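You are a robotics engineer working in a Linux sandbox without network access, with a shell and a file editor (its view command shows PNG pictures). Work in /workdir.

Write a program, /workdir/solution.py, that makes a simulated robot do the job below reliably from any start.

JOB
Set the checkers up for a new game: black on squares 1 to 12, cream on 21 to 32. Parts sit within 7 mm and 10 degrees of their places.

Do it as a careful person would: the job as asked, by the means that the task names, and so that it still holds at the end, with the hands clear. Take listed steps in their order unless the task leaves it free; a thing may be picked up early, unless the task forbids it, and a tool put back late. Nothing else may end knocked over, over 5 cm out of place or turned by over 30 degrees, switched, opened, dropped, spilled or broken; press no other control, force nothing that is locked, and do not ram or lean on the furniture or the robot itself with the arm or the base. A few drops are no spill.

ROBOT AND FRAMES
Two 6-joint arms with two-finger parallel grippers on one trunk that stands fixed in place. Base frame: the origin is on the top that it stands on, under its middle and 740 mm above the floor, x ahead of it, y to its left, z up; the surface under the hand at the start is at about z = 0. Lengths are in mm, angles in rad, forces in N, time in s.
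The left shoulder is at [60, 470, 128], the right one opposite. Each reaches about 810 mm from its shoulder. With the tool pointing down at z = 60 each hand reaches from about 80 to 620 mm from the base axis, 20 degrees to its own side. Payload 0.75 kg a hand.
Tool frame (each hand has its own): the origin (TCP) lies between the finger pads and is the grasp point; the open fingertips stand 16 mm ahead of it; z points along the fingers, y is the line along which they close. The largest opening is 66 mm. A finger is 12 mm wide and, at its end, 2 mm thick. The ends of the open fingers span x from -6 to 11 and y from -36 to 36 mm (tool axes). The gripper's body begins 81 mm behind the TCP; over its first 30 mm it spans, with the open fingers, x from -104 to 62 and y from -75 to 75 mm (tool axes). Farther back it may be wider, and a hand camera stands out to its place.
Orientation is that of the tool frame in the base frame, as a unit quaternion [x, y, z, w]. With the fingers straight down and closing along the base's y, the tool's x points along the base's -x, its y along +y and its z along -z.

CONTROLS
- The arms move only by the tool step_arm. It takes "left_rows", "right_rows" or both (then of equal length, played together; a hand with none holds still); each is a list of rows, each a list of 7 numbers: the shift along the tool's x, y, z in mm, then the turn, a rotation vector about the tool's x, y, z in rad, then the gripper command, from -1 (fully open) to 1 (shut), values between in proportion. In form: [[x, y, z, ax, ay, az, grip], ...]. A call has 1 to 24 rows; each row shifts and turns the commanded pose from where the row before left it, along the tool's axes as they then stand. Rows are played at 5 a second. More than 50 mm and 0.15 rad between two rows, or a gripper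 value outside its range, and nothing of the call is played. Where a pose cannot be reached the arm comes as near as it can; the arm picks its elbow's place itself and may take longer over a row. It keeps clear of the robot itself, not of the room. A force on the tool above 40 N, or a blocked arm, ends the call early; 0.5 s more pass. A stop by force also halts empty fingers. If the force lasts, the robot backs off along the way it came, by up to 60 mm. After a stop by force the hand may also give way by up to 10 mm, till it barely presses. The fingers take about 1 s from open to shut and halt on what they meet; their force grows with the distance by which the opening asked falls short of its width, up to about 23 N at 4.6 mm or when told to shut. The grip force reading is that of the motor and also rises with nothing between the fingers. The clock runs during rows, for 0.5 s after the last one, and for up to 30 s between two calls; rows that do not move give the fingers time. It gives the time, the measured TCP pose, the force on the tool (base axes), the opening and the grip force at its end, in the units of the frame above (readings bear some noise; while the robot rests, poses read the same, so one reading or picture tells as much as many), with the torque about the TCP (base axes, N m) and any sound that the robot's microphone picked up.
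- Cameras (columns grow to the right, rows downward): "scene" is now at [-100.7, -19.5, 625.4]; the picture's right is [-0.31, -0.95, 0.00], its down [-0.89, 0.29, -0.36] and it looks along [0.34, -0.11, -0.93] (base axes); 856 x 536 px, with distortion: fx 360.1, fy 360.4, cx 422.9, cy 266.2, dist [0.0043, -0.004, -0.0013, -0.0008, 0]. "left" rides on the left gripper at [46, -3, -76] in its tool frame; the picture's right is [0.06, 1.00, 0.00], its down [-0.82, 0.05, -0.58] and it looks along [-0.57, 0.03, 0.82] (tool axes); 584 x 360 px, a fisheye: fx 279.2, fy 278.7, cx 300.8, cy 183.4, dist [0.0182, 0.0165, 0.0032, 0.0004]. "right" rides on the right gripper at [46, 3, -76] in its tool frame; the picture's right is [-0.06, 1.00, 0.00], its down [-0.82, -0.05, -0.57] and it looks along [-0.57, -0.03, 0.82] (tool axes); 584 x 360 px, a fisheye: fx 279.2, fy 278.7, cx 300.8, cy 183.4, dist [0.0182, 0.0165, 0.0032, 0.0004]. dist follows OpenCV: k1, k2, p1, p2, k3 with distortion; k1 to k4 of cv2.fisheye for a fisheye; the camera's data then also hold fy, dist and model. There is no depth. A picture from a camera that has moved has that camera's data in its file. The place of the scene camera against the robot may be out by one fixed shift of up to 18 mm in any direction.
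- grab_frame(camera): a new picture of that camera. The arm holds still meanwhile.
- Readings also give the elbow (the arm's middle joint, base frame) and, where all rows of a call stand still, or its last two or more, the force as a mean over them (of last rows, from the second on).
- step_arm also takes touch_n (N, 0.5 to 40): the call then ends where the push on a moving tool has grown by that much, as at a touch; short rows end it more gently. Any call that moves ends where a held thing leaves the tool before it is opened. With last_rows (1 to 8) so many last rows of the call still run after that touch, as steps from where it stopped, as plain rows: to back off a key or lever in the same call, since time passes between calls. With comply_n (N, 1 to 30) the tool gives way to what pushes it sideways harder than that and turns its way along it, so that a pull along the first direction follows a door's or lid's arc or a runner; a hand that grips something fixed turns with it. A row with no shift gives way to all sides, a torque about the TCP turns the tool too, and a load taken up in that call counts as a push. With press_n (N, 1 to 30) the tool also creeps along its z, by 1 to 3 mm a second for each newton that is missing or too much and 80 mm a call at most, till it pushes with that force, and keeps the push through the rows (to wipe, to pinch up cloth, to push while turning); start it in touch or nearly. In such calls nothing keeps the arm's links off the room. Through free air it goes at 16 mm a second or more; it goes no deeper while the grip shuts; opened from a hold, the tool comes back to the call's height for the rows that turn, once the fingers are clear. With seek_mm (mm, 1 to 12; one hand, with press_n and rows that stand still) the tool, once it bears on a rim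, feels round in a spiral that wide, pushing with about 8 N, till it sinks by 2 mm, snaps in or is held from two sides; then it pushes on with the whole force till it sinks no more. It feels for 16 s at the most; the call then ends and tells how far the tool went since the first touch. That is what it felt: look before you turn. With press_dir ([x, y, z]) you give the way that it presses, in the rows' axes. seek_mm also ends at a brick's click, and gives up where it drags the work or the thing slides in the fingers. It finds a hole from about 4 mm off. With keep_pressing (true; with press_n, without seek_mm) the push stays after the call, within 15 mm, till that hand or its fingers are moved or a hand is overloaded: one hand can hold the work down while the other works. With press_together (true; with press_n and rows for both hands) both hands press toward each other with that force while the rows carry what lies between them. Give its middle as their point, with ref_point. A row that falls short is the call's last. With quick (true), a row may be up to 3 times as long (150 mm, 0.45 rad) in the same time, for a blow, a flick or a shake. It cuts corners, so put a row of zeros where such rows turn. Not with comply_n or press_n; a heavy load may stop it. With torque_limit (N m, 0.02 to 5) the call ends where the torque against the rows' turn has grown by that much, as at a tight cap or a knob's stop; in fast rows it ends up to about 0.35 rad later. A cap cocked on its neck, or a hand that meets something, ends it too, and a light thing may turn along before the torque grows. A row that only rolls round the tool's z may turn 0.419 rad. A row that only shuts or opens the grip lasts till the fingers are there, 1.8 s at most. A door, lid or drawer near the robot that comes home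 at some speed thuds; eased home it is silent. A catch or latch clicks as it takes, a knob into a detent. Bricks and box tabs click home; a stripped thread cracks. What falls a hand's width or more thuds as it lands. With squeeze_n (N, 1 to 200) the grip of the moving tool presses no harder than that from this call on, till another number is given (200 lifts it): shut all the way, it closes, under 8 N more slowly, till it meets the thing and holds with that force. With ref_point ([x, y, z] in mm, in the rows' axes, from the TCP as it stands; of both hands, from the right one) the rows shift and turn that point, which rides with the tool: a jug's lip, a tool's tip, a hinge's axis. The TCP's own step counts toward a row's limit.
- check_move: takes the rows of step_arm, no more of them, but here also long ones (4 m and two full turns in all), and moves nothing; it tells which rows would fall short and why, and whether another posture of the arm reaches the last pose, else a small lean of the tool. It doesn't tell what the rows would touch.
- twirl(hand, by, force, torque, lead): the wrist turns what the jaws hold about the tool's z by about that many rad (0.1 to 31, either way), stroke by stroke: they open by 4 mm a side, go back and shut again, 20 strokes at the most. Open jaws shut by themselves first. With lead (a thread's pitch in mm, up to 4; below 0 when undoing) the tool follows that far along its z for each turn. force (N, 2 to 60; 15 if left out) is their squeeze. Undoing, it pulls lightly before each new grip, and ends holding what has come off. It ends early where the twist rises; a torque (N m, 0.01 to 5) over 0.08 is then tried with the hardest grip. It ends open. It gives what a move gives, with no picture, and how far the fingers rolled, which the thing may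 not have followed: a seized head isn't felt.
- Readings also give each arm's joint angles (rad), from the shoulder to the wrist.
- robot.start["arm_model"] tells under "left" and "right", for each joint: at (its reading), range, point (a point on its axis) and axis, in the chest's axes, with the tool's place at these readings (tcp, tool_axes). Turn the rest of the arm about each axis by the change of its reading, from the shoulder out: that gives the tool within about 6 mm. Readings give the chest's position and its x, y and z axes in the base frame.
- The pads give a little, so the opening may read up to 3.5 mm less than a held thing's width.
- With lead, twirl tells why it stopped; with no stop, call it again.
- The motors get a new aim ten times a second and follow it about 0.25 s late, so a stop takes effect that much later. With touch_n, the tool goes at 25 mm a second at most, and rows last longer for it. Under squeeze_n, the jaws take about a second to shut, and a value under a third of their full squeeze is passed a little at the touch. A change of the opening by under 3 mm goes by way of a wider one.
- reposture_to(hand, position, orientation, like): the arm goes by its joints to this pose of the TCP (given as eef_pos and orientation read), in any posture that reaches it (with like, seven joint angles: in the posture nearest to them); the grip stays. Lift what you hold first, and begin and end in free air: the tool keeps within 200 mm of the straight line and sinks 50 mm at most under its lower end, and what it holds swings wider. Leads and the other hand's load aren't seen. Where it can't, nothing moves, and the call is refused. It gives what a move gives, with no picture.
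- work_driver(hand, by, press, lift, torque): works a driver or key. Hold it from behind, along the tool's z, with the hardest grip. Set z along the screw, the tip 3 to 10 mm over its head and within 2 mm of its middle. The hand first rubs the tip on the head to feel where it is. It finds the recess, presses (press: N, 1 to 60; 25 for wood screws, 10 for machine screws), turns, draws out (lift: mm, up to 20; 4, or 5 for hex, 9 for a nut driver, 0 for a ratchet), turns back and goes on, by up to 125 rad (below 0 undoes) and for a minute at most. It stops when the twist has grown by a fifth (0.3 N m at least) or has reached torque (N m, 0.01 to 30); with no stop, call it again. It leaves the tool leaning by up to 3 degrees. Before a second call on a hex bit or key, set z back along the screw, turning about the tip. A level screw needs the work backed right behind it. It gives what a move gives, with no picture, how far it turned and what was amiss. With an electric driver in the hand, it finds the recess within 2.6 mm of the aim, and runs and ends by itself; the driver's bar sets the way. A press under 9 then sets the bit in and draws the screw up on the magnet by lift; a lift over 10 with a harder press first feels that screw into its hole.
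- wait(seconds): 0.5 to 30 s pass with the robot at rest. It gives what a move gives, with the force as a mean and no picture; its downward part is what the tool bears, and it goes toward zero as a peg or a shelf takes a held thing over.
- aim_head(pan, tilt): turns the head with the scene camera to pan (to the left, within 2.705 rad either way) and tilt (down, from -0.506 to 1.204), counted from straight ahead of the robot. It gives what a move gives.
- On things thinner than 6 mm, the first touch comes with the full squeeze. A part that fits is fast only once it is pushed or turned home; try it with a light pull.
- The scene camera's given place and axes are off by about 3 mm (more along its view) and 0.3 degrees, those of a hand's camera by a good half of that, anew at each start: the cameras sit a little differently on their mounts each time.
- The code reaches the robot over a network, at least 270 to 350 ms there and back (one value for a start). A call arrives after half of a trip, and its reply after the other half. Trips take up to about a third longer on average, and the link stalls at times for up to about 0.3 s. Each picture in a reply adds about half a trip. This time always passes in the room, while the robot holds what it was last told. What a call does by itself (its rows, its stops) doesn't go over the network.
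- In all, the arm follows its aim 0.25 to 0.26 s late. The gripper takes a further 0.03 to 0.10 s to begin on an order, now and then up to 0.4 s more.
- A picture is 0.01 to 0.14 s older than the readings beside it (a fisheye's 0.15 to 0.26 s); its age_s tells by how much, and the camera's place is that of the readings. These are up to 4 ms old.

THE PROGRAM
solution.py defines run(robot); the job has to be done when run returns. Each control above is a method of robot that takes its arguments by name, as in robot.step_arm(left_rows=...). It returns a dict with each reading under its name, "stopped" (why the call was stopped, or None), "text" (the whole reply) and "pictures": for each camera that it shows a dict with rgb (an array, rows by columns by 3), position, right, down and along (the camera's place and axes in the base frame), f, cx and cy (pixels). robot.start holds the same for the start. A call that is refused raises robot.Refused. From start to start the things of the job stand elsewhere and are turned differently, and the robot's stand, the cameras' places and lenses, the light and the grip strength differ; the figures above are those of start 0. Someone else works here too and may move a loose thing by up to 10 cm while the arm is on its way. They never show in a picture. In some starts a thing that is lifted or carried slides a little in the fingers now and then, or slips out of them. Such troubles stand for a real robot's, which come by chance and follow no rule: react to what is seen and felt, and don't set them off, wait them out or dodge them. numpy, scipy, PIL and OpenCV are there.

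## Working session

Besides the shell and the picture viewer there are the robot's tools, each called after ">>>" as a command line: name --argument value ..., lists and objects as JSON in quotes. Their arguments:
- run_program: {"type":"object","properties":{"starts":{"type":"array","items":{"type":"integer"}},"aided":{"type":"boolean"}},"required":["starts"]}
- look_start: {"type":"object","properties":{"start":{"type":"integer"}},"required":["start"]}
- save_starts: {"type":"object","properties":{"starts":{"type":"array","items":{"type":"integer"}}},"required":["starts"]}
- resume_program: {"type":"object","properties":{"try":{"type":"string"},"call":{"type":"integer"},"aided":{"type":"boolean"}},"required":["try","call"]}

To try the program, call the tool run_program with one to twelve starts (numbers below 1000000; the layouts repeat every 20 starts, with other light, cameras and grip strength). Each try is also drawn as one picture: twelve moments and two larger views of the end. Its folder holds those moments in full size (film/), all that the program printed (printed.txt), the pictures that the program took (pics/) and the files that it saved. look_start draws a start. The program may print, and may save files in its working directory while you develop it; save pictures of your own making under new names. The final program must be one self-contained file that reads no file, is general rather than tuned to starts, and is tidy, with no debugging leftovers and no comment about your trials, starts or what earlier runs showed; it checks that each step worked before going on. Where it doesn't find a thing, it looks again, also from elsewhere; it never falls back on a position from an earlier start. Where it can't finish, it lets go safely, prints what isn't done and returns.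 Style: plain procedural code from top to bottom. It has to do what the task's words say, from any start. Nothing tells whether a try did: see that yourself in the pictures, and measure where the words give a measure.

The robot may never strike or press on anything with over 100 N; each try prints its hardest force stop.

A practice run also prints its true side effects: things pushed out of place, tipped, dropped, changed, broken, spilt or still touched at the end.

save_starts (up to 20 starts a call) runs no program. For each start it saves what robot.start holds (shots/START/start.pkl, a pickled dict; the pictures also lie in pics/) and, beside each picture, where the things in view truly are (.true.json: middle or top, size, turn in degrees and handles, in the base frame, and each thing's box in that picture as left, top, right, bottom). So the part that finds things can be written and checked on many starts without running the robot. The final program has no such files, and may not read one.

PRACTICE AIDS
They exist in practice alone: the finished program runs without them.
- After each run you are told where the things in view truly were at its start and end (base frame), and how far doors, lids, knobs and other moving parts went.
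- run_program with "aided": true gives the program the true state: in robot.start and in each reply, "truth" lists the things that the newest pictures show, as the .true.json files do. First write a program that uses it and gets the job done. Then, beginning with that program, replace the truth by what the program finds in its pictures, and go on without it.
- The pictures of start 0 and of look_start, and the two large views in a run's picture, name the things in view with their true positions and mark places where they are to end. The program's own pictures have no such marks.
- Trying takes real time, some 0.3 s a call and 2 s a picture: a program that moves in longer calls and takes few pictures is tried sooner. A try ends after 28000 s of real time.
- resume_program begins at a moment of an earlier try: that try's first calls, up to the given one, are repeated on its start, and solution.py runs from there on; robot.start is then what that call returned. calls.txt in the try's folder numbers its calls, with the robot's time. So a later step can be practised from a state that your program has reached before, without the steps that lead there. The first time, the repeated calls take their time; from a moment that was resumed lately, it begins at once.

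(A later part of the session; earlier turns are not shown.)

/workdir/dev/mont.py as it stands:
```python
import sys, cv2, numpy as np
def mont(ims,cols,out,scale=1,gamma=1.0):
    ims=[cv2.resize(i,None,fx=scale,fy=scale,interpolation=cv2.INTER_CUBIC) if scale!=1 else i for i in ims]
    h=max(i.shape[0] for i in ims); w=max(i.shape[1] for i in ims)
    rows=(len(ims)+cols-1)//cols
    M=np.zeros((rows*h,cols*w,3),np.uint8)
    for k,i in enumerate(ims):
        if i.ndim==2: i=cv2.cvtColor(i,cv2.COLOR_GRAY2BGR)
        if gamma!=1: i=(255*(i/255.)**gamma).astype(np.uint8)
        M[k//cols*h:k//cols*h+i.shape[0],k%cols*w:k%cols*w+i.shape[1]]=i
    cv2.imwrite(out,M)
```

```bash
cd /workdir && cat runs/008_start18/trace.txt | cut -c1-200; ls runs/008_start18/pics; head -150 runs/008_start3/trace.txt | cut -c1-220
```

```text
  5  find_board <<run_path>.Spy object at 0x7f260e88fe00> = pose[ 246.5 -174.9   18. ]
  6 drive [-30.  30. -85.] -> at [  57.5 -225.3  131.9] tip 131.8 lag [ 4.4 -0.1 -0.1] tilt [-0.3  0.1] gap 66.0 
  7  measure_mount  = None
  8 drive [-40. -40.   0.] -> at [  17.8 -265.   131.1] tip 130.9 lag [ 4.8  0.2 -0.9] tilt [0.2 0.3] gap 66.0 
  9  measure_mount  = None
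 10 drive [80.  0.  0.] -> at [  90.6 -263.6  129.2] tip 129.1 lag [-2.4  1.7 -2.8] tilt [-0.5  0.2] gap 66.0 
 11  measure_mount  = None
 12 drive [ 0. 80.  0.] -> at [  89.6 -184.8  130.3] tip 130.2 lag [-3.6  0.5 -1.7] tilt [-0.3  0.1] gap 66.0 
 13  measure_mount  = None
 14 drive [-80.   0.   0.] -> at [  15.7 -182.3  131.6] tip 131.4 lag [ 2.5  2.9 -0.4] tilt [0.1 0.2] gap 66.0 
 15  measure_mount  = None
 16 drive [0. 0. 0.] -> at [  15.4 -182.3  131.4] tip 131.3 lag [ 2.2  2.8 -0.6] tilt [0.  0.1] gap 66.0 
 17 drive [ 70. -70.  85.] -> at [  83.4 -254.2  216.4] tip 216.3 lag [ 0.4  1.1 -0.6] tilt [-0.1  0.2] gap 66.0 
000_left.json
000_left.png
000_right.json
000_right.png
000_scene.json
000_scene.png
006_scene.json
006_scene.png
008_right.json
008_right.png
011_right.json
011_right.png
013_right.json
013_right.png
015_right.json
015_right.png
018_right.json
018_right.png
  5  find_board <<run_path>.Spy object at 0x7fea3542be00> = pose[ 264.  -157.8   18. ]
  6 drive [-30.  30. -85.] -> at [  36.8 -241.5  132.2] tip 132.1 lag [1.1 0.8 0.2] tilt [-0.1 -0.1] gap 65.9 
  7  measure_mount  = pose[ 43.7   3.  -90.5]
  7 > survey  False
  8   drive [0. 0. 0.] -> at [  36.6 -241.5  132. ] tip 131.9 lag [0.9 0.8 0. ] tilt [-0.1 -0.1] gap 65.9 
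 10   drive [-136.   242.2   68. ] -> at [-99.3  -2.6 195.5] tip 194.9 lag [ 0.7 -2.7 -4.5] tilt [ 0.6 -0.8] gap 65.9 
 11   look #0  n 328 at [-82.9   2.3 197.3] tip 196.2 dshift [16.6  4.6  1.8] twist [-1.1 -0.2 -1.6]
 13   drive [   8.4   50.4 -116.8] -> at [-73.2  54.5  85.2] tip 84.9 lag [ 1.8 -0.6  0.2] tilt [ 0.8 -0.4] gap 65.9 
 14   look #1  n 259 at [-74.2  55.3  85.1] tip 84.9 dshift [-0.9  0.8  0.2] twist [-1.1 -0.1 -1.3]
 16   drive [70.9 -0.8 -0.2] -> at [-5.8 51.8 82.4] tip 82.1 lag [-0.9 -3.2 -2.6] tilt [ 0.6 -0.5] gap 65.9 
 17   look #2  n 230 at [-6.7 52.3 81.8] tip 81.4 dshift [-0.7  0.4 -0.8] twist [-1.3  0.3 -1.3]
 19   drive [70.7 -0.4  0.8] -> at [62.8 50.2 82.6] tip 82.0 lag [-2.2 -4.7 -2.4] tilt [ 0.2 -0.9] gap 65.9 
 20   look #3  n 159 at [61.3 50.6 82.7] tip 82.4 dshift [-1.5 -0.1  0.2] twist [-1.2  0.4 -1.2]
 22   drive [   1.5 -109.9   -0.2] -> at [ 66.6 -55.5  81.6] tip 81.2 lag [ 1.6 -0.4 -3.4] tilt [ 0.1 -0.7] gap 65.9 
 23   look #4  n 142 at [ 65.6 -54.9  81.1] tip 80.7 dshift [-0.5  0.5 -0.6] twist [-1.2  0.3 -1.2]
 25   drive [-69.5  -0.5   0.6] -> at [ -3.  -56.   82.4] tip 81.9 lag [ 2.  -1.  -2.6] tilt [ 0.2 -0.8] gap 65.9 
 26   look #5  n 203 at [ -1.9 -56.9  81.8] tip 81.5 dshift [ 1.4 -1.  -0.4] twist [-1.   0.4 -1.2]
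 28   drive [-71.4   1.    0.4] -> at [-72.  -56.1  81.9] tip 81.6 lag [ 3.  -1.2 -3.1] tilt [ 0.2 -0.6] gap 65.9 
 29   look #6  n 251 at [-71.  -56.   82.7] tip 82.2 dshift [ 1.6 -0.   0.8] twist [-1.2  0.2 -1.1]
 29 < survey  = [c(-70.1,-93.9,0|0.86,1.18) c(-97.5,-66.3,0|0.86,1.17) c(-95.8,44.6,0|0.86,1.23) c(-13.9,17.0,0|0.81,1.31) c(-70.1,16.9,0|0.81,1.29) c(42.9,-38.7,0|0.80,1.33) c(-96.3,-11.1,0|0.77,1.32) b(-41.2,-67.0,0|0.
 29  next_move  = [c(-13.9,17.0,0|0.81,1.31) [-41.6  41.6   0. ]]
 29 > pick_up  c(-13.9,17.0,0|0.81,1.31)
 30    choose_yaw  [-13.9  17.    0. ] = 0.00
 31   drive [ 59.5  72.  -53.8] -> at [-14.2  10.4  30.3] tip 29.9 lag [-0.3 -6.6 -1.7] tilt [ 0.3 -1. ] gap 38.1 
 31   > sight_man  c(-13.9,17.0,0|0.81,1.31)
 32     look #7  n 169 at [-15.7  11.1  30.4] tip 30.1 dshift [-1.4  0.5 -0.2] twist [-1.2  0.3 -1.1]
 32      men_round view [-13.9  17.    0. ] = [c(-41.3,-10.7,0|0.87,1.22) c(-13.9,16.8,0|0.83,1.34) b(12.0,-12.7,0|0.38,0.00)]
 32      as_expected [c(-41.3,-10.7,0|0.87,1.22) c(-13.9,16.8,0|0.83,1.34) b(12.0,-12.7,0|0.38,0.00)] [-13.9  16.8   0. ] = True
 32   < sight_man  = True
 32   > descend  [-13.9  16.8   0. ] 8.50
 33     drive [  1.8   5.7 -15.1] -> at [-11.9  17.2  15.2] tip 14.9 lag [ 1.6 -6.1 -1.5] tilt [ 0.3 -0.8] gap 38.1 
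 34     drive [-2.  -0.4 -4.5] -> at [-11.4  20.2  13.6] tip 13.4 lag [ 4.1 -2.7  1.3] tilt [ 0.6 -0.3] gap 38.1 
 35     drive [-2.5 -3.4 -3.5] -> at [-13.5  16.7   8.1] tip 7.9 lag [ 4.5 -2.8 -0.7] tilt [ 0.5 -0.5] gap 38.1 
 35   < descend  = True
 35   > sight_man  c(-13.9,16.8,0|0.81,1.31)
 36     look #8  n 156 at [-13.7  16.9   8.1] tip 7.9 dshift [-0.1  0.2  0.1] twist [-1.1  0.3 -1. ]
 36      men_round view [-13.9  16.8   0. ] = [c(-41.3,-10.6,0|0.86,1.24) c(-14.0,16.7,0|0.77,1.02) b(12.6,39.8,0|0.29,0.00)]
 36      as_expected [c(-41.3,-10.6,0|0.86,1.24) c(-14.0,16.7,0|0.77,1.02) b(12.6,39.8,0|0.29,0.00)] [-14.   16.7   0. ] = True
 36   < sight_man  = True
 36   > descend  [-14.   16.7   0. ] 1.30
 37     drive [-0.3 -0.2 -4.6] -> at [-13.4  17.2   5.7] tip 5.6 lag [ 5.  -2.3  1.4] tilt [ 0.7 -0. ] gap 38.1 
 38     drive [-0.6 -0.4 -3. ] -> at [-13.9  16.4   3.1] tip 3.0 lag [ 5.1 -2.6  1.8] tilt [ 0.7 -0.1] gap 38.1 
 39     drive [-0.1  0.3 -1.5] -> at [-14.7  16.8   1.3] tip 1.2 lag [ 4.4 -2.4  1.5] tilt [ 0.7 -0.1] gap 38.1 
 39   < descend  = True
 40   drive [0.  0.  2.5] -> at [-14.9  16.5   1.1] tip 1.0 lag [ 4.2 -2.8 -1.2] tilt [ 0.6 -0.2] gap 38.1 
 41   drive [0. 0. 0.] -> at [-15.5  16.3   0.8] tip 0.7 lag [ 3.6 -3.  -1.5] tilt [ 0.5 -0.4] gap 19.5 
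 42   drive [ 0.   0.  29.7] -> at [-18.6  13.   21.8] tip 21.4 lag [  0.5  -6.3 -10.2] tilt [-0.2 -1.6] gap 19.5 
 42 < pick_up  = True
 42 > put_down  [-41.6  41.6   0. ]
 43    choose_yaw  [-41.6  41.6   0. ] = 0.00
 44   drive [-2.5 22.3  0. ] -> at [-19.9  36.4  28. ] tip 27.9 lag [ 1.8 -5.2 -4. ] tilt [ 0.4 -0.5] gap 19.5 
 45   look #9  n 136 at [-20.4  37.1  28.3] tip 28.1 dshift [-0.4  0.5  0.2] twist [-1.1  0.2 -1.1]
 45    men_round view [-41.6  41.6   0. ] = [b(-69.5,16.9,0|0.43,0.00) c(-41.9,-8.5,0|0.40,1.34) b(-13.7,72.2,0|0.32,0.00)]
 45    as_expected [b(-69.5,16.9,0|0.43,0.00) c(-41.9,-8.5,0|0.40,1.34) b(-13.7,72.2,0|0.32,0.00)] [-41.6  41.6   0. ] = True
 45    held_offset  view = [-2.   0.2 -0. ]
 46   drive [-21.6  -0.7  -0.2] -> at [-40.   39.3  24.7] tip 24.5 lag [ 3.6 -2.2 -7.3] tilt [ 0.2 -1.1] gap 19.5 
 46   > descend  [-43.6  41.4   0. ] 8.50
 47     drive [ -3.6   2.2 -11.2] -> at [-43.2  41.4  20.5] tip 20.4 lag [ 4.1 -2.1 -0.3] tilt [ 0.7 -0.2] gap 19.5 
 48     drive [-0.5 -0.  -8.3] -> at [-42.9  42.   14.2] tip 14.1 lag [ 4.8 -1.6  1.7] tilt [ 0.8 -0. ] gap 19.5 
 49     drive [-0.7 -0.6 -3.9] -> at [-43.5  41.9   9.7] tip 9.6 lag [ 4.9 -1.1  1.1] tilt [ 0.8 -0. ] gap 19.5 
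 50     drive [-0.1 -0.5 -1.1] -> at [-43.8  41.9   8.2] tip 8.1 lag [ 4.7 -0.6  0.7] tilt [ 0.8 -0. ] gap 19.5 
 50   < descend  = True
 51   look #10  n 136 at [-44.   42.1   8. ] tip 8.0 dshift [ 0.   0.2 -0. ] twist [-1.1  0.2 -1. ]
 51    held_offset  view = [-1.3 -0.2 -0. ]
 51   > descend  [-43.   41.8   0. ] 1.30
 52     drive [ 1.  -0.3 -4.7] -> at [-43.7  42.3   4.6] tip 4.5 lag [ 3.8 -0.1  1.8] tilt [0.8 0. ] gap 19.5 
 53     drive [ 0.7 -0.5 -2.2] -> at [-43.5  42.1   1.9] tip 1.8 lag [3.2 0.2 1.3] tilt [0.8 0. ] gap 19.5 
 53   < descend  = True
 54   drive [0.  0.  2.5] -> at [-43.5  41.8   1.7] tip 1.6 lag [ 3.2 -0.1 -1.4] tilt [ 0.8 -0.1] gap 19.5 
 55   drive [0. 0. 0.] -> at [-42.7  40.8   1.7] tip 1.6 lag [ 4.  -1.1 -1.4] tilt [ 0.7 -0.1] gap 37.7 
 56   drive [ 0.   0.  28.9] -> at [-44.9  36.   20.2] tip 19.6 lag [  1.8  -5.9 -11.8] tilt [ 0.1 -1.6] gap 37.7 
 56   > sight_man  c(-41.6,41.6,0|0.81,1.31)
 57     look #11  n 187 at [-45.1  36.2  20.4] tip 19.8 dshift [0.2 0.  0.2] twist [-1.1  0.2 -1.1]
 57      men_round view [-41.6  41.6   0. ] = [c(-70.1,17.0,0|0.86,1.22) c(-41.9,42.0,0|0.81,1.29)]
 57      as_expected [c(-70.1,17.0,0|0.86,1.22) c(-41.9,42.0,0|0.81,1.29)] [-41.9  42.    0. ] = True
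 57   < sight_man  = True
 57 < put_down  = True
 57  next_move  = [b(13.0,-13.3,0|0.66,0.33) [41.6 13.9  0. ]]
 57 > pick_up  b(13.0,-13.3,0|0.66,0.33)
 58    choose_yaw  [ 13.  -13.3   0. ] = 0.00
 59   drive [ 59.6 -55.1  -0.2] -> at [ 15.4 -13.7  27.7] tip 27.4 lag [ 2.4 -0.4 -4.3] tilt [ 0.3 -1. ] gap 37.7 
 59   > sight_man  b(13.0,-13.3,0|0.66,0.33)
 60     look #12  n 142 at [ 14.4 -13.4  27.2] tip 26.8 dshift [-0.7  0.2 -0.6] twist [-1.2  0.5 -1.2]
 60      men_round view [ 13.  -13.3   0. ] = [b(12.9,-14.2,0|0.85,0.27) b(42.6,-37.4,0|0.38,0.00)]
 60      as_expected [b(12.9,-14.2,0|0.85,0.27) b(42.6,-37.4,0|0.38,0.00)] [ 12.9 -14.2   0. ] = True
 60   < sight_man  = True
 60   > descend  [ 12.9 -14.2   0. ] 8.50
 61     drive [ -1.5  -0.7 -12.8] -> at [ 13.6 -14.7  19.9] tip 19.8 lag [ 2.8 -0.8  1.3] tilt [ 0.5 -0.4] gap 37.7 
 62     drive [-0.7  0.5 -7.9] -> at [ 14.5 -13.8  13.3] tip 13.2 lag [ 4.5 -0.5  2.6] tilt [ 0.5 -0.2] gap 37.7 
 63     drive [-1.6 -0.4 -3.3] -> at [ 13.5 -15.3   9.6] tip 9.5 lag [ 5.1 -1.6  2.2] tilt [ 0.6 -0.2] gap 37.7 
 64     drive [-0.6  1.1 -1. ] -> at [ 12.8 -14.8   7.3] tip 7.2 lag [ 5.  -2.3  1. ] tilt [ 0.5 -0.3] gap 37.7 
 64   < descend  = True
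 64   > sight_man  b(12.9,-14.2,0|0.66,0.33)
 65     look #13  n 128 at [ 12.3 -14.7   7. ] tip 6.9 dshift [-0.4  0.   0.1] twist [-1.1  0.6 -1.1]
 65      men_round view [ 12.9 -14.2   0. ] = [b(12.6,-13.9,0|0.73,0.21) b(42.6,-37.3,0|0.37,0.00)]
 65      as_expected [b(12.6,-13.9,0|0.73,0.21) b(42.6,-37.3,0|0.37,0.00)] [ 12.6 -13.9   0. ] = True
 65   < sight_man  = True
 65   > descend  [ 12.6 -13.9   0. ] 1.30
 66     drive [ 0.2  0.8 -3.9] -> at [ 12.7 -13.8   4.7] tip 4.6 lag [ 5.  -2.   2.2] tilt [ 0.5 -0.1] gap 37.7 
 67     drive [-0.1 -0.1 -2.3] -> at [ 12.8 -13.3   2.2] tip 2.1 lag [ 5.2 -1.4  2. ] tilt [ 0.5 -0.1] gap 37.7 
 68     drive [-0.2 -0.6 -0.8] -> at [ 12.4 -14.    1.2] tip 1.1 lag [ 5.  -1.5  1.8] tilt [ 0.4 -0.1] gap 37.7 
 68   < descend  = True
 69   drive [0.  0.  2.5] -> at [ 11.8 -14.7   1.1] tip 1.0 lag [ 4.5 -2.2 -0.8] tilt [ 0.3 -0.3] gap 37.7 
 70   drive [0. 0. 0.] -> at [ 10.4 -15.1   1. ] tip 0.9 lag [ 3.  -2.6 -0.8] tilt [-0.2 -0.5] gap 19.7 
 71   drive [ 0.   0.  30.1] -> at [  7.8 -18.3  22.8] tip 22.4 lag [ 0.4 -5.8 -9.2] tilt [-0.9 -1.6] gap 19.7 
 71 < pick_up  = True
 71 > put_down  [41.6 13.9  0. ]
 72    choose_yaw  [41.6 13.9  0. ] = 0.00
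 73   drive [54.2 26.4  0. ] -> at [60.6 10.1 30.7] tip 30.6 lag [-1.1 -3.7 -1.3] tilt [-0.1 -0.5] gap 19.7 
 74   look #14  n 104 at [59.2 10.8 30.8] tip 30.7 dshift [-1.2  0.5  0. ] twist [-1.2  0.4 -1.2]
 74    men_round view [41.6 13.9  0. ] = [c(42.2,-36.2,0|0.41,1.38) b(13.8,40.9,0|0.33,0.00)]
 74    as_expected [c(42.2,-36.2,0|0.41,1.38) b(13.8,40.9,0|0.33,0.00)] [41.6 13.9  0. ] = True
 74    held_offset  view = [-2.4 -0.2 -0. ]
 75   drive [-21.2  -0.4  -0. ] -> at [41.1 11.6 26.1] tip 25.8 lag [ 1.9 -2.4 -5.9] tilt [-0.3 -1.2] gap 19.7 
 75   > descend  [39.2 14.1  0. ] 8.50
 76     drive [ -1.9   2.4 -12.1] -> at [41.6 14.3 21.7] tip 21.6 lag [ 4.3 -2.2  1.8] tilt [ 0.5 -0.3] gap 19.7 
 77     drive [-2.4 -0.2 -9.2] -> at [40.  14.7 13.7] tip 13.6 lag [ 5.  -1.6  3. ] tilt [ 0.5 -0.1] gap 19.7 
 78     drive [-0.8 -0.7 -3.6] -> at [38.8 13.8 10.5] tip 10.4 lag [ 4.6 -1.8  3.4] tilt [ 0.5 -0.3] gap 19.7 
 79     drive [ 0.4  0.3 -1.5] -> at [38.4 13.7  8.4] tip 8.3 lag [ 3.8 -2.2  2.8] tilt [ 0.5 -0.3] gap 19.7 
 79   < descend  = True
 80   look #15  n 96 at [38.3 13.6  8.1] tip 8.0 dshift [-0.1 -0.1 -0. ] twist [-1.1  0.4 -1.1]
 80    held_offset  view = [-2.3 -0.2 -0. ]
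 80   > descend  [39.3 14.1  0. ] 1.33
 81     drive [ 1.   0.5 -4.7] -> at [39.1 13.9  3.2] tip 3.1 lag [ 3.5 -2.4  2.3] tilt [ 0.5 -0.2] gap 19.7 
 82     drive [ 0.2  0.2 -1.5] -> at [39.1 14.3  1.5] tip 1.4 lag [ 3.3 -2.3  2.1] tilt [ 0.5 -0.3] gap 19.7 
 82   < descend  = True
 83   drive [0.  0.  2.5] -> at [38.9 14.2  1.2] tip 1.1 lag [ 3.2 -2.4 -0.7] tilt [ 0.4 -0.3] gap 19.7 
 84   drive [0. 0. 0.] -> at [38.8 14.1  1.1] tip 1.0 lag [ 3.1 -2.5 -0.8] tilt [ 0.4 -0.3] gap 37.7 
 85   drive [ 0.   0.  30.1] -> at [36.5 10.9 21.1] tip 20.6 lag [  0.7  -5.6 -10.9] tilt [-0.4 -1.4] gap 37.7 
 85   > sight_man  b(41.6,13.9,0|0.66,0.33)
 86     look #16  n 122 at [36.4 11.1 21. ] tip 20.5 dshift [ 0.3 -0.2  0.1] twist [-1.2  0.3 -1.2]
 86      men_round view [41.6 13.9  0. ] = [b(40.6,14.2,0|0.79,0.27) b(13.0,41.1,0|0.64,0.26) b(68.5,-10.6,0|0.39,0.18)]
 86      as_expected [b(40.6,14.2,0|0.79,0.27) b(13.0,41.1,0|0.64,0.26) b(68.5,-10.6,0|0.39,0.18)] [40.6 14.2  0. ] = True
 86   < sight_man  = True
 86 < put_down  = True
 86  next_move  = [b(15.8,-66.7,0|0.76,0.36) [ 41.6 -97.1   0. ]]
 86 > pick_up  b(15.8,-66.7,0|0.76,0.36)
 87    choose_yaw  [ 15.8 -66.7   0. ] = 0.00
 88   drive [-20.2 -83.1  -0.1] -> at [ 17.3 -68.   28.5] tip 28.2 lag [ 1.6 -1.2 -3.5] tilt [ 0.  -0.9] gap 37.7 
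 88   > sight_man  b(15.8,-66.7,0|0.76,0.36)
 89     look #17  n 136 at [ 17.  -67.6  27.9] tip 27.6 dshift [-0.1  0.3 -0.6] twist [-1.1  0.5 -1.1]
 89      men_round view [ 15.8 -66.7   0. ] = [b(16.0,-67.0,0|0.81,0.26)]
 89      as_expected [b(16.0,-67.0,0|0.81,0.26)] [ 16. -67.   0.] = True
 89   < sight_man  = True
 89   > descend  [ 16. -67.   0.] 8.50
 90     drive [ -1.    0.7 -13.4] -> at [ 18.7 -66.3  21.1] tip 21.0 lag [ 4.  -0.6  3. ] tilt [ 0.7 -0.1] gap 37.7 
 91     drive [-2.7 -0.7 -8.8] -> at [ 16.5 -68.7  12.2] tip 12.1 lag [ 4.5 -2.3  2.9] tilt [ 0.7 -0.1] gap 37.7 
 92     drive [-0.5  1.7 -2.5] -> at [ 16.4 -67.9   8.3] tip 8.2 lag [ 5.  -3.3  1.5] tilt [ 0.6 -0.2] gap 37.7 
 92   < descend  = True
 92   > sight_man  b(16.0,-67.0,0|0.76,0.36)
```

View /workdir/runs/008_start3/film.png

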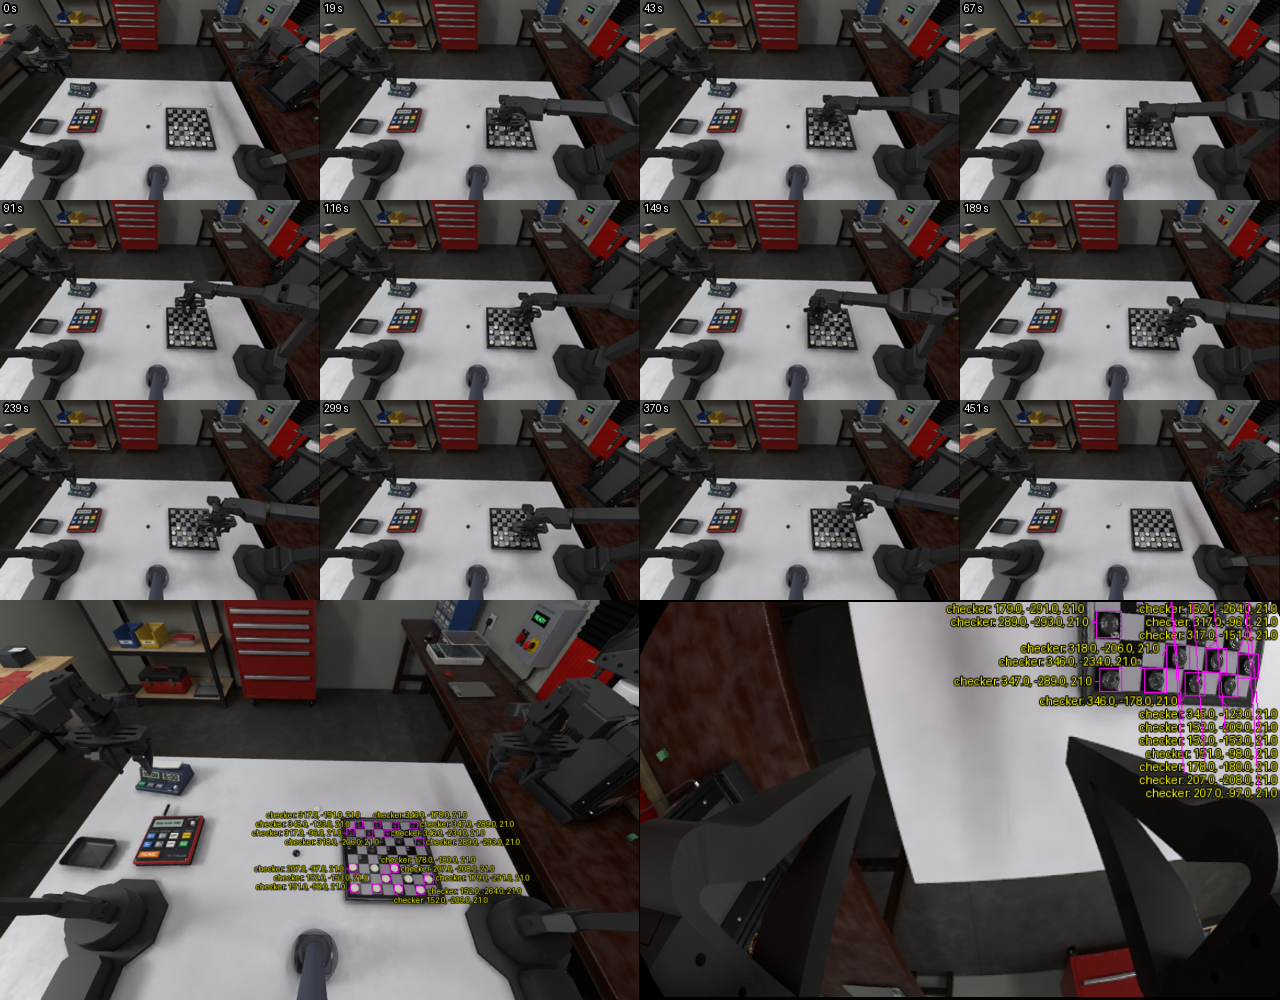

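```bash
cd /workdir && grep -n -E "LOST|False|STOP|!!|survey|next_move|find_board" runs/008_start3/trace.txt | cut -c1-200; grep -n look runs/008_start3/trace.txt | awk '{print}' | grep -E "dshift \[ *-?([2-9]|[1-9][0-9])\.|dshift \[[^]]* -?([2-9]|[1-9][0-9])\." | cut -c1-200
```

```text
1:  5  find_board <<run_path>.Spy object at 0x7fea3542be00> = pose[ 264.  -157.8   18. ]
4:  7 > survey  False
20: 29 < survey  = [c(-70.1,-93.9,0|0.86,1.18) c(-97.5,-66.3,0|0.86,1.17) c(-95.8,44.6,0|0.86,1.23) c(-13.9,17.0,0|0.81,1.31) c(-70.1,16.9,0|0.81,1.29) c(42.9,-38.7,0|0.80,1.33) c(-96.3,-11.1,0|0.77,1
21: 29  next_move  = [c(-13.9,17.0,0|0.81,1.31) [-41.6  41.6   0. ]]
78: 57  next_move  = [b(13.0,-13.3,0|0.66,0.33) [41.6 13.9  0. ]]
136: 86  next_move  = [b(15.8,-66.7,0|0.76,0.36) [ 41.6 -97.1   0. ]]
193:114  next_move  = [b(15.4,99.7,0|0.54,0.31) [41.6 69.4  0. ]]
224:131   look #24 LOST n 116 at [62.3 66.4 29. ] tip 28.8 dshift [0. 0. 0.] twist [-1.7 -0.3 -0.8]
225:131 < put_down  = False
226:131 > survey  False
241:152 < survey  = [c(-95.8,44.6,0|0.86,1.23) c(-70.3,-93.8,0|0.85,1.23) b(39.4,-96.9,0|0.84,0.28) c(-97.5,-66.3,0|0.83,1.11) c(-41.5,41.9,0|0.82,1.15) c(42.8,-38.8,0|0.82,1.29) b(41.4,14.3,0|0.80,0.
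242:152  next_move  = [b(15.7,99.8,0|0.54,0.31) [41.6 69.4  0. ]]
270:168      as_expected [b(12.6,41.8,0|0.83,0.21) b(41.9,69.1,0|0.76,0.25) b(68.0,44.9,0|0.42,0.20)] [41.9 69.1  0. ] = False
271:168   < sight_man  = False
272:168 < put_down  = False
273:168 > survey  False
289:190 < survey  = [c(-97.5,-66.3,0|0.87,1.16) c(-70.0,-93.9,0|0.86,1.19) c(-95.8,44.5,0|0.86,1.22) c(-41.6,41.9,0|0.83,1.20) c(-70.0,16.9,0|0.81,1.28) c(42.9,-38.7,0|0.80,1.33) c(-96.3,-11.1,0|0.78,
290:190  next_move  = [c(-11.3,72.2,0|0.74,1.40) [-69.4  69.4   0. ]]
348:219  next_move  = [c(42.9,-38.7,0|0.80,1.33) [-69.4 -41.6   0. ]]
406:248  next_move  = [b(-41.1,-66.9,0|0.76,0.32) [ 41.6 -41.6   0. ]]
463:276  next_move  = [c(166.4,-152.0,-18|0.58,1.01) [-41.6 -69.4   0. ]]
470:279   < sight_man  = False
471:279 < pick_up  = False
472:279 > survey  False
488:301 < survey  = [c(-97.4,-66.2,0|0.87,1.15) c(-70.1,-93.8,0|0.86,1.14) c(-95.8,44.6,0|0.85,1.22) c(-41.7,42.1,0|0.83,1.27) c(-70.3,16.8,0|0.78,1.27) c(-41.3,-11.0,0|0.77,1.32) b(39.3,-97.0,0|0.77,
489:301  next_move  = [c(167.5,-140.0,-18|0.64,1.03) [-41.6 -69.4   0. ]]
523:316   !! stopped: stopped in row 9 (right hand): the force on the tool changed by as much as was asked; the commanded pose now lies on the row's line, as far along as the tool got
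524:316   drive [  0.   0. -12.] -> at [ 172.8 -140.1  -16.8] tip -16.9 lag [0. 0. 0.] tilt [ 0.7 -0.1] gap 37.7 STOPPED
557:333  next_move  = None
558:333 > survey  False
574:355 < survey  = [c(-97.5,-66.3,0|0.87,1.14) c(-42.2,-70.1,0|0.86,1.07) c(-95.7,44.7,0|0.85,1.24) c(-70.3,-93.9,0|0.83,1.19) c(-41.7,41.9,0|0.83,1.29) c(-70.0,16.9,0|0.80,1.28) b(39.1,-96.9,0|0.78,
575:355  next_move  = None
7: 11   look #0  n 328 at [-82.9   2.3 197.3] tip 196.2 dshift [16.6  4.6  1.8] twist [-1.1 -0.2 -1.6]
167:102   look #19  n 127 at [ 40.6 -74.   31.2] tip 31.1 dshift [-0.5  7.2 -0.1] twist [-1.3  1.  -0.8]
198:118     look #22  n 170 at [17.5 93.8 28.8] tip 28.1 dshift [-0.9 -2.8  1. ] twist [-1.7 -0.3 -0.9]
228:134   look #25  n 161 at [-91.4   5.4 193.9] tip 193.8 dshift [7.6 8.  1.4] twist [-1.2 -0.2 -1.6]
246:155   look #32  n 114 at [60.6 67.2 29.8] tip 29.6 dshift [-2.   1.   0.3] twist [-1.1  0.2 -1.3]
276:172   look #35  n 325 at [-96.4  -2.  190.2] tip 189.2 dshift [ 3.1 -0.8  0.5] twist [-1.2 -0.2 -1.7]
321:206   look #44  n 150 at [-45.7  70.   24.2] tip 23.9 dshift [1.5 4.9 0.2] twist [-1.2  0.  -1.6]
353:222     look #47  n 124 at [ 41.5 -42.1  24.2] tip 23.8 dshift [-3.2 -0.5 -0.6] twist [-1.1  0.4 -1.6]
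380:236   look #49  n 144 at [-46.  -38.8  29.7] tip 29.6 dshift [0.4 3.5 0.3] twist [-1.1  0.3 -1.4]
437:264   look #54  n 104 at [ 60.6 -38.2  30.9] tip 30.7 dshift [0.9 5.  0.1] twist [-1.1  0.4 -2. ]
475:283   look #58  n 330 at [-97.4  -2.6 192.1] tip 191.5 dshift [4.1 0.  0.8] twist [-1.1 -0.3 -2.3]
483:295   look #62  n 141 at [ 62.7 -55.9  79.8] tip 79.4 dshift [-2.2  0.4 -0.4] twist [-1.2  0.4 -2. ]
561:337   look #71  n 331 at [-96.9  -0.7 197.8] tip 197.3 dshift [ 3.1 -0.3  0.8] twist [-1.1 -0.2 -2.4]
569:349   look #75  n 142 at [ 64.9 -53.9  81.4] tip 81.1 dshift [-2.6  0.6 -0.4] twist [-1.2  0.4 -2. ]
```

```bash
cd /workdir && python - <<'E'
import sys; sys.path.insert(0,'dev')
from mont import *
import glob
fs=sorted(glob.glob('runs/008_start18/pics/*right.png'))
mont([cv2.imread(f) for f in fs],3,'/tmp/a.png')
E
```

```text
(no output)
```

View /tmp/a.png

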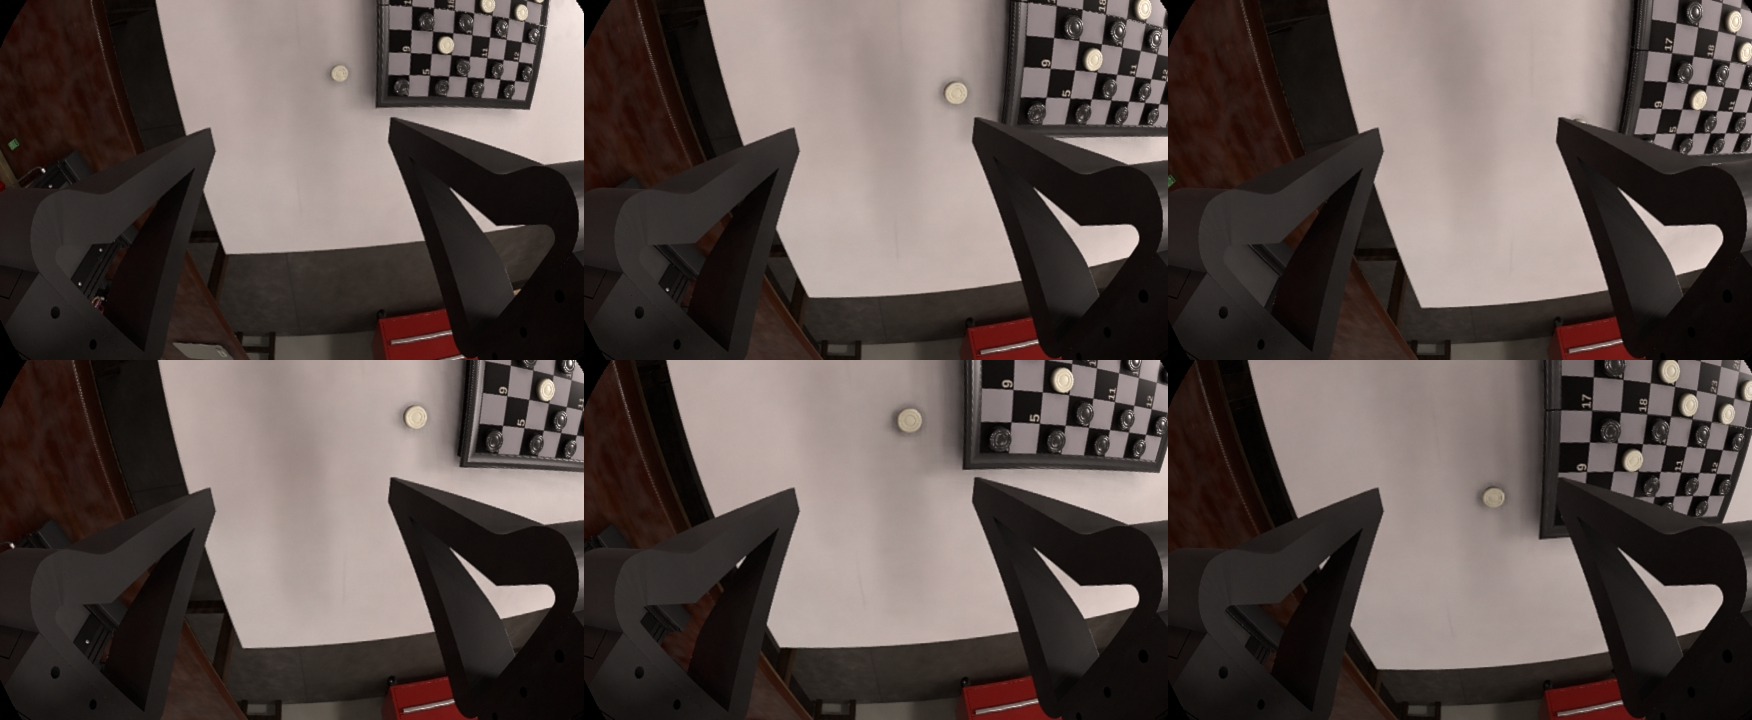

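```bash
cd /workdir && sed -n '156,167p;208,224p;303,321p;364,380p;422,437p;500,556p' runs/008_start3/trace.txt | grep -v -E "men_round|as_expected|[<>] (desc|sight)" | cut -c1-170
```

```text
 94     drive [-0.2  0.8 -4.7] -> at [ 15.9 -66.    4. ] tip 3.9 lag [ 4.5 -2.   2.1] tilt [0.5 0. ] gap 37.7 
 95     drive [ 0.  -0.9 -1.8] -> at [ 15.9 -66.    2. ] tip 1.9 lag [ 4.5 -1.1  2. ] tilt [0.5 0. ] gap 37.7 
 96     drive [ 0.  -0.9 -0.6] -> at [ 15.4 -66.7   1. ] tip 1.0 lag [ 3.9 -1.   1.6] tilt [0.4 0. ] gap 37.7 
 97   drive [0.  0.  2.5] -> at [ 15.  -67.3   1.1] tip 1.0 lag [ 3.5 -1.5 -0.8] tilt [ 0.4 -0.1] gap 37.7 
 98   drive [0. 0. 0.] -> at [ 14.4 -67.2   1. ] tip 1.0 lag [ 2.9 -1.4 -0.9] tilt [ 0.3 -0.1] gap 19.9 
 99   drive [ 0.   0.  30.1] -> at [ 10.6 -71.2  24.5] tip 24.2 lag [-0.9 -5.4 -7.5] tilt [-0.4 -1. ] gap 19.9 
 99 < pick_up  = True
 99 > put_down  [ 41.6 -97.1   0. ]
100    choose_yaw  [ 41.6 -97.1   0. ] = 1.57
101   drive [ 30.2 -11.3   0. ] -> at [ 41.1 -80.4  31.2] tip 31.2 lag [-0.5 -3.3 -0.8] tilt [ 0.3 -0.4] gap 19.9 
102   look #19  n 127 at [ 40.6 -74.   31.2] tip 31.1 dshift [-0.5  7.2 -0.1] twist [-1.3  1.  -0.8]
122     look #23  n 155 at [ 15.5 100.3   8.8] tip 8.0 dshift [-0.3 -0.1 -0.5] twist [-1.7 -0.3 -0.8]
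123     drive [ 0.2 -0.5 -4.7] -> at [ 15.7 102.3   6.6] tip 5.8 lag [ 1.8 -3.1 -1.1] tilt [ 2.1 -1.3] gap 37.5 
124     drive [-0.  -2.5 -3.1] -> at [ 16.3 102.7   5.1] tip 4.2 lag [ 2.4 -0.2  0.5] tilt [ 2.3 -0.9] gap 37.5 
125     drive [-0.6 -2.9 -2. ] -> at [14.5 99.2  0.3] tip -0.5 lag [ 1.2 -0.8 -2.2] tilt [ 2.1 -1.3] gap 37.5 
126   drive [0.  0.  2.5] -> at [14.8 98.9  0.2] tip -0.6 lag [ 1.5 -1.1 -4.8] tilt [ 2.1 -1.3] gap 37.5 
127   drive [0. 0. 0.] -> at [15.  98.5 -0.3] tip -0.7 lag [ 1.7 -1.5 -5.3] tilt [ 2.  -1.2] gap 19.5 
128   drive [ 0.  0. 27.] -> at [13.4 94.4 17.5] tip 17.0 lag [  0.1  -5.6 -14.5] tilt [ 1.5 -2.3] gap 19.5 
128 < pick_up  = True
128 > put_down  [41.6 69.4  0. ]
129    choose_yaw  [41.6 69.4  0. ] = 0.00
130   drive [ 48.3 -30.6   0. ] -> at [62.4 66.4 28.9] tip 28.7 lag [ 0.7 -2.9 -3.1] tilt [ 0.5 -0.7] gap 19.5 
131   look #24 LOST n 116 at [62.3 66.4 29. ] tip 28.8 dshift [0. 0. 0.] twist [-1.7 -0.3 -0.8]
197     drive [-0.6 -2.2 -1.5] -> at [-12.1  72.5   7.3] tip 7.0 lag [ 4.  -1.4 -1.5] tilt [ 0.5 -0.7] gap 37.7 
198     look #43  n 147 at [-12.3  72.8   7.4] tip 7.1 dshift [ 0.1  0.3 -0.1] twist [-1.3  0.2 -1.2]
199     drive [ 0.5 -0.4 -4.1] -> at [-11.8  73.1   5.7] tip 5.5 lag [ 3.8 -0.7  1. ] tilt [ 0.6 -0.3] gap 37.7 
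200     drive [-0.  -0.7 -2.9] -> at [-12.3  71.7   1.2] tip 0.9 lag [ 3.4 -1.3 -0.6] tilt [ 0.6 -0.5] gap 37.7 
201   drive [0.  0.  2.5] -> at [-12.4  71.5   1. ] tip 0.7 lag [ 3.3 -1.6 -3.3] tilt [ 0.6 -0.6] gap 37.7 
202   drive [0. 0. 0.] -> at [-12.5  71.6   1. ] tip 0.8 lag [ 3.2 -1.5 -3.3] tilt [ 0.6 -0.6] gap 19.8 
203   drive [ 0.   0.  27.7] -> at [-15.5  66.2  20.2] tip 19.8 lag [  0.2  -6.9 -11.8] tilt [-0.1 -1.9] gap 19.8 
203 < pick_up  = True
203 > put_down  [-69.4  69.4   0. ]
204    choose_yaw  [-69.4  69.4   0. ] = 0.00
205   drive [-33.7  -3.8   0. ] -> at [-47.1  65.2  23.9] tip 23.6 lag [ 2.3 -4.2 -8.1] tilt [ 0.3 -1.5] gap 19.8 
206   look #44  n 150 at [-45.7  70.   24.2] tip 23.9 dshift [1.5 4.9 0.2] twist [-1.2  0.  -1.6]
227     look #48  n 109 at [ 41.2 -38.6   7.7] tip 7.6 dshift [ 0.1  0.2 -0.5] twist [-1.1  0.5 -1.5]
228     drive [ 1.1  0.  -4.4] -> at [ 42.8 -37.6   4.3] tip 4.2 lag [ 2.2 -0.7  1. ] tilt [ 0.1 -0.1] gap 37.6 
229     drive [-0.4 -1.  -2. ] -> at [ 43.4 -37.4   3.1] tip 3.1 lag [3.3 0.5 1.9] tilt [0.3 0. ] gap 37.6 
230     drive [-1.1 -1.3 -1.5] -> at [ 42.3 -39.    1.3] tip 1.2 lag [3.2 0.2 1.5] tilt [ 0.1 -0.1] gap 37.6 
231   drive [0.  0.  2.5] -> at [ 42.1 -39.2   1.1] tip 1.0 lag [ 3.  -0.  -1.2] tilt [ 0.1 -0.1] gap 37.6 
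232   drive [0. 0. 0.] -> at [ 41.1 -38.8   1.1] tip 1.0 lag [ 2.1  0.4 -1.2] tilt [ 0.  -0.1] gap 19.3 
233   drive [ 0.   0.  29.8] -> at [ 37.1 -43.6  22.8] tip 22.6 lag [-1.9 -4.5 -9.2] tilt [-0.9 -1. ] gap 19.3 
233 < pick_up  = True
233 > put_down  [-69.4 -41.6   0. ]
234    choose_yaw  [-69.4 -41.6   0. ] = 0.00
235   drive [-88.4  -2.6   0. ] -> at [-45.6 -42.4  29.4] tip 29.3 lag [ 3.7 -0.7 -2.6] tilt [ 0.1 -0.8] gap 19.3 
236   look #49  n 144 at [-46.  -38.8  29.7] tip 29.6 dshift [0.4 3.5 0.3] twist [-1.1  0.3 -1.4]
256     look #53  n 156 at [-41.6 -67.6   7.6] tip 7.5 dshift [-0.1  0.1 -0.1] twist [-1.   0.4 -1.3]
257     drive [ 0.2  0.2 -4.3] -> at [-41.8 -66.9   3. ] tip 2.9 lag [ 3.1 -0.   0.2] tilt [0.9 0. ] gap 37.6 
258     drive [ 0.5 -0.6 -1.5] -> at [-42.1 -67.4   1.6] tip 1.5 lag [2.4 0.  0.3] tilt [0.9 0. ] gap 37.6 
259   drive [0.  0.  2.5] -> at [-43.4 -68.4   1.5] tip 1.4 lag [ 1.1 -1.1 -2.3] tilt [ 0.6 -0.2] gap 37.6 
260   drive [0. 0. 0.] -> at [-43.5 -68.1   1.6] tip 1.5 lag [ 1.  -0.7 -2.2] tilt [ 0.6 -0.1] gap 19.5 
261   drive [ 0.   0.  28.2] -> at [-45.9 -71.1  24.6] tip 24.5 lag [-1.4 -3.7 -7.4] tilt [ 0.  -0.8] gap 19.5 
261 < pick_up  = True
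261 > put_down  [ 41.6 -41.6   0. ]
262    choose_yaw  [ 41.6 -41.6   0. ] = 0.00
263   drive [106.1  25.9   0. ] -> at [ 60.  -43.3  30.7] tip 30.6 lag [-1.7 -1.7 -1.3] tilt [ 0.5 -0.4] gap 19.5 
264   look #54  n 104 at [ 60.6 -38.2  30.9] tip 30.7 dshift [0.9 5.  0.1] twist [-1.1  0.4 -2. ]
306     drive [ 1.2  1.3 -6. ] -> at [ 175.4 -140.3    8.7] tip 8.6 lag [-0.9 -2.5 -0.9] tilt [ 0.1 -0.3] gap 38.0 
307     drive [-1.8  0.4 -2.5] -> at [ 176.9 -139.3    8.7] tip 8.6 lag [ 2.3 -2.   1.6] tilt [ 0.5 -0.2] gap 38.0 
308     drive [-3.3 -0.5 -2.5] -> at [ 173.9 -139.7    5. ] tip 4.8 lag [ 2.7 -1.8  0.4] tilt [ 0.4 -0.3] gap 38.0 
309     look #66  n 0 at [ 173.4 -139.6    4.9] tip 4.8 dshift [0. 0. 0.] twist [-1.1  0.2 -1.9]
310     drive [-0.4 -0.3 -9.7] -> at [ 174.1 -138.7   -3.3] tip -3.5 lag [ 3.3 -0.6  1.7] tilt [ 0.6 -0.2] gap 38.0 
311     drive [-1.1 -1.1 -3.9] -> at [ 173.4 -139.    -7. ] tip -7.2 lag [3.7 0.2 1.9] tilt [ 0.7 -0.2] gap 38.0 
312     drive [-0.5 -0.8 -1.5] -> at [ 172.5 -139.3   -8.4] tip -8.6 lag [3.3 0.7 2. ] tilt [ 0.6 -0.2] gap 38.0 
313     look #67  n 0 at [ 172.1 -139.5   -8.7] tip -8.8 dshift [0. 0. 0.] twist [-1.1  0.2 -1.9]
314     drive [ 0.4 -1.2 -2.9] -> at [ 172.  -140.2  -11.8] tip -11.9 lag [2.4 1.1 1.6] tilt [ 0.5 -0.2] gap 38.0 
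315     drive [ 0.5 -0.5 -1.1] -> at [ 172.4 -140.3  -13. ] tip -13.2 lag [2.3 1.4 1.4] tilt [ 0.6 -0.2] gap 38.0 
316   !! stopped: stopped in row 9 (right hand): the force on the tool changed by as much as was asked; the commanded pose now lies on the row's line, as far along as the
316   drive [  0.   0. -12.] -> at [ 172.8 -140.1  -16.8] tip -16.9 lag [0. 0. 0.] tilt [ 0.7 -0.1] gap 37.7 STOPPED
317   drive [0. 0. 0.] -> at [ 172.7 -139.8  -16.7] tip -16.8 lag [-0.1  0.3  0.1] tilt [0.7 0. ] gap 19.7 
318   drive [ 0.   0.  48.8] -> at [ 169.1 -141.1   23.9] tip 23.8 lag [-3.7 -1.  -8.1] tilt [-0.4 -0.4] gap 19.7 
318 < pick_up  = True
318 > put_down  [-41.6 -69.4   0. ]
319    choose_yaw  [-41.6 -69.4   0. ] = 0.00
320   drive [-194.5   70.5    0. ] -> at [-20.2 -68.8  31.9] tip 31.8 lag [ 1.4  0.6 -0.1] tilt [ 0.  -0.5] gap 19.7 
321   look #68  n 134 at [-22.  -68.8  31.4] tip 31.3 dshift [-1.2  0.1 -0.5] twist [-1.1  0.5 -1.8]
321    held_offset  view = [-0.8  0.4 -0. ]
322   drive [-19.6  -0.5   0.5] -> at [-41.2 -69.9  32.7] tip 32.6 lag [ 1.3 -0.1  0.7] tilt [ 0.2 -0.5] gap 19.7 
323     drive [ -1.3   0.1 -16.8] -> at [-41.5 -68.1  19.1] tip 19.1 lag [2.3 1.5 4. ] tilt [0.6 0.1] gap 19.7 
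324     drive [-1.  -1.6 -7.4] -> at [-42.5 -69.6  11.1] tip 11.1 lag [2.3 1.7 3.4] tilt [0.5 0.1] gap 19.7 
325     drive [ 0.  -0.1 -1.8] -> at [-42.2 -69.1   9.9] tip 9.9 lag [2.6 2.3 4. ] tilt [0.6 0.1] gap 19.7 
326     drive [-0.3 -0.6 -1.4] -> at [-42.5 -69.6   8.3] tip 8.3 lag [2.6 2.4 3.8] tilt [0.6 0.1] gap 19.7 
327   look #69  n 122 at [-42.8 -69.3   8.4] tip 8.3 dshift [-0.  -0.   0.3] twist [-1.   0.4 -1.7]
327    held_offset  view = [ 0.   0.2 -0. ]
328     drive [ 1.2 -0.3 -4.7] -> at [-41.5 -69.1   3.4] tip 3.3 lag [2.4 3.4 3.2] tilt [0.7 0.1] gap 19.7 
329     drive [-0.1 -0.5 -1.5] -> at [-41.3 -70.1   1.6] tip 1.5 lag [2.8 2.8 2.9] tilt [0.7 0.2] gap 19.7 
330   drive [0.  0.  2.5] -> at [-41.9 -71.1   1.5] tip 1.4 lag [2.1 1.8 0.3] tilt [ 0.6 -0.1] gap 19.7 
331   drive [0. 0. 0.] -> at [-42.3 -71.6   1.2] tip 1.1 lag [1.7 1.3 0. ] tilt [ 0.6 -0.1] gap 38.4 
332   drive [ 0.   0.  30.8] -> at [-45.4 -76.1  27.6] tip 27.4 lag [-1.3 -3.2 -4.4] tilt [ 0.1 -0.7] gap 38.4 
333     look #70  n 171 at [-45.5 -75.4  27.7] tip 27.4 dshift [ 0.3  0.4 -0.3] twist [-1.1  0.4 -1.8]
333 < put_down  = True
```

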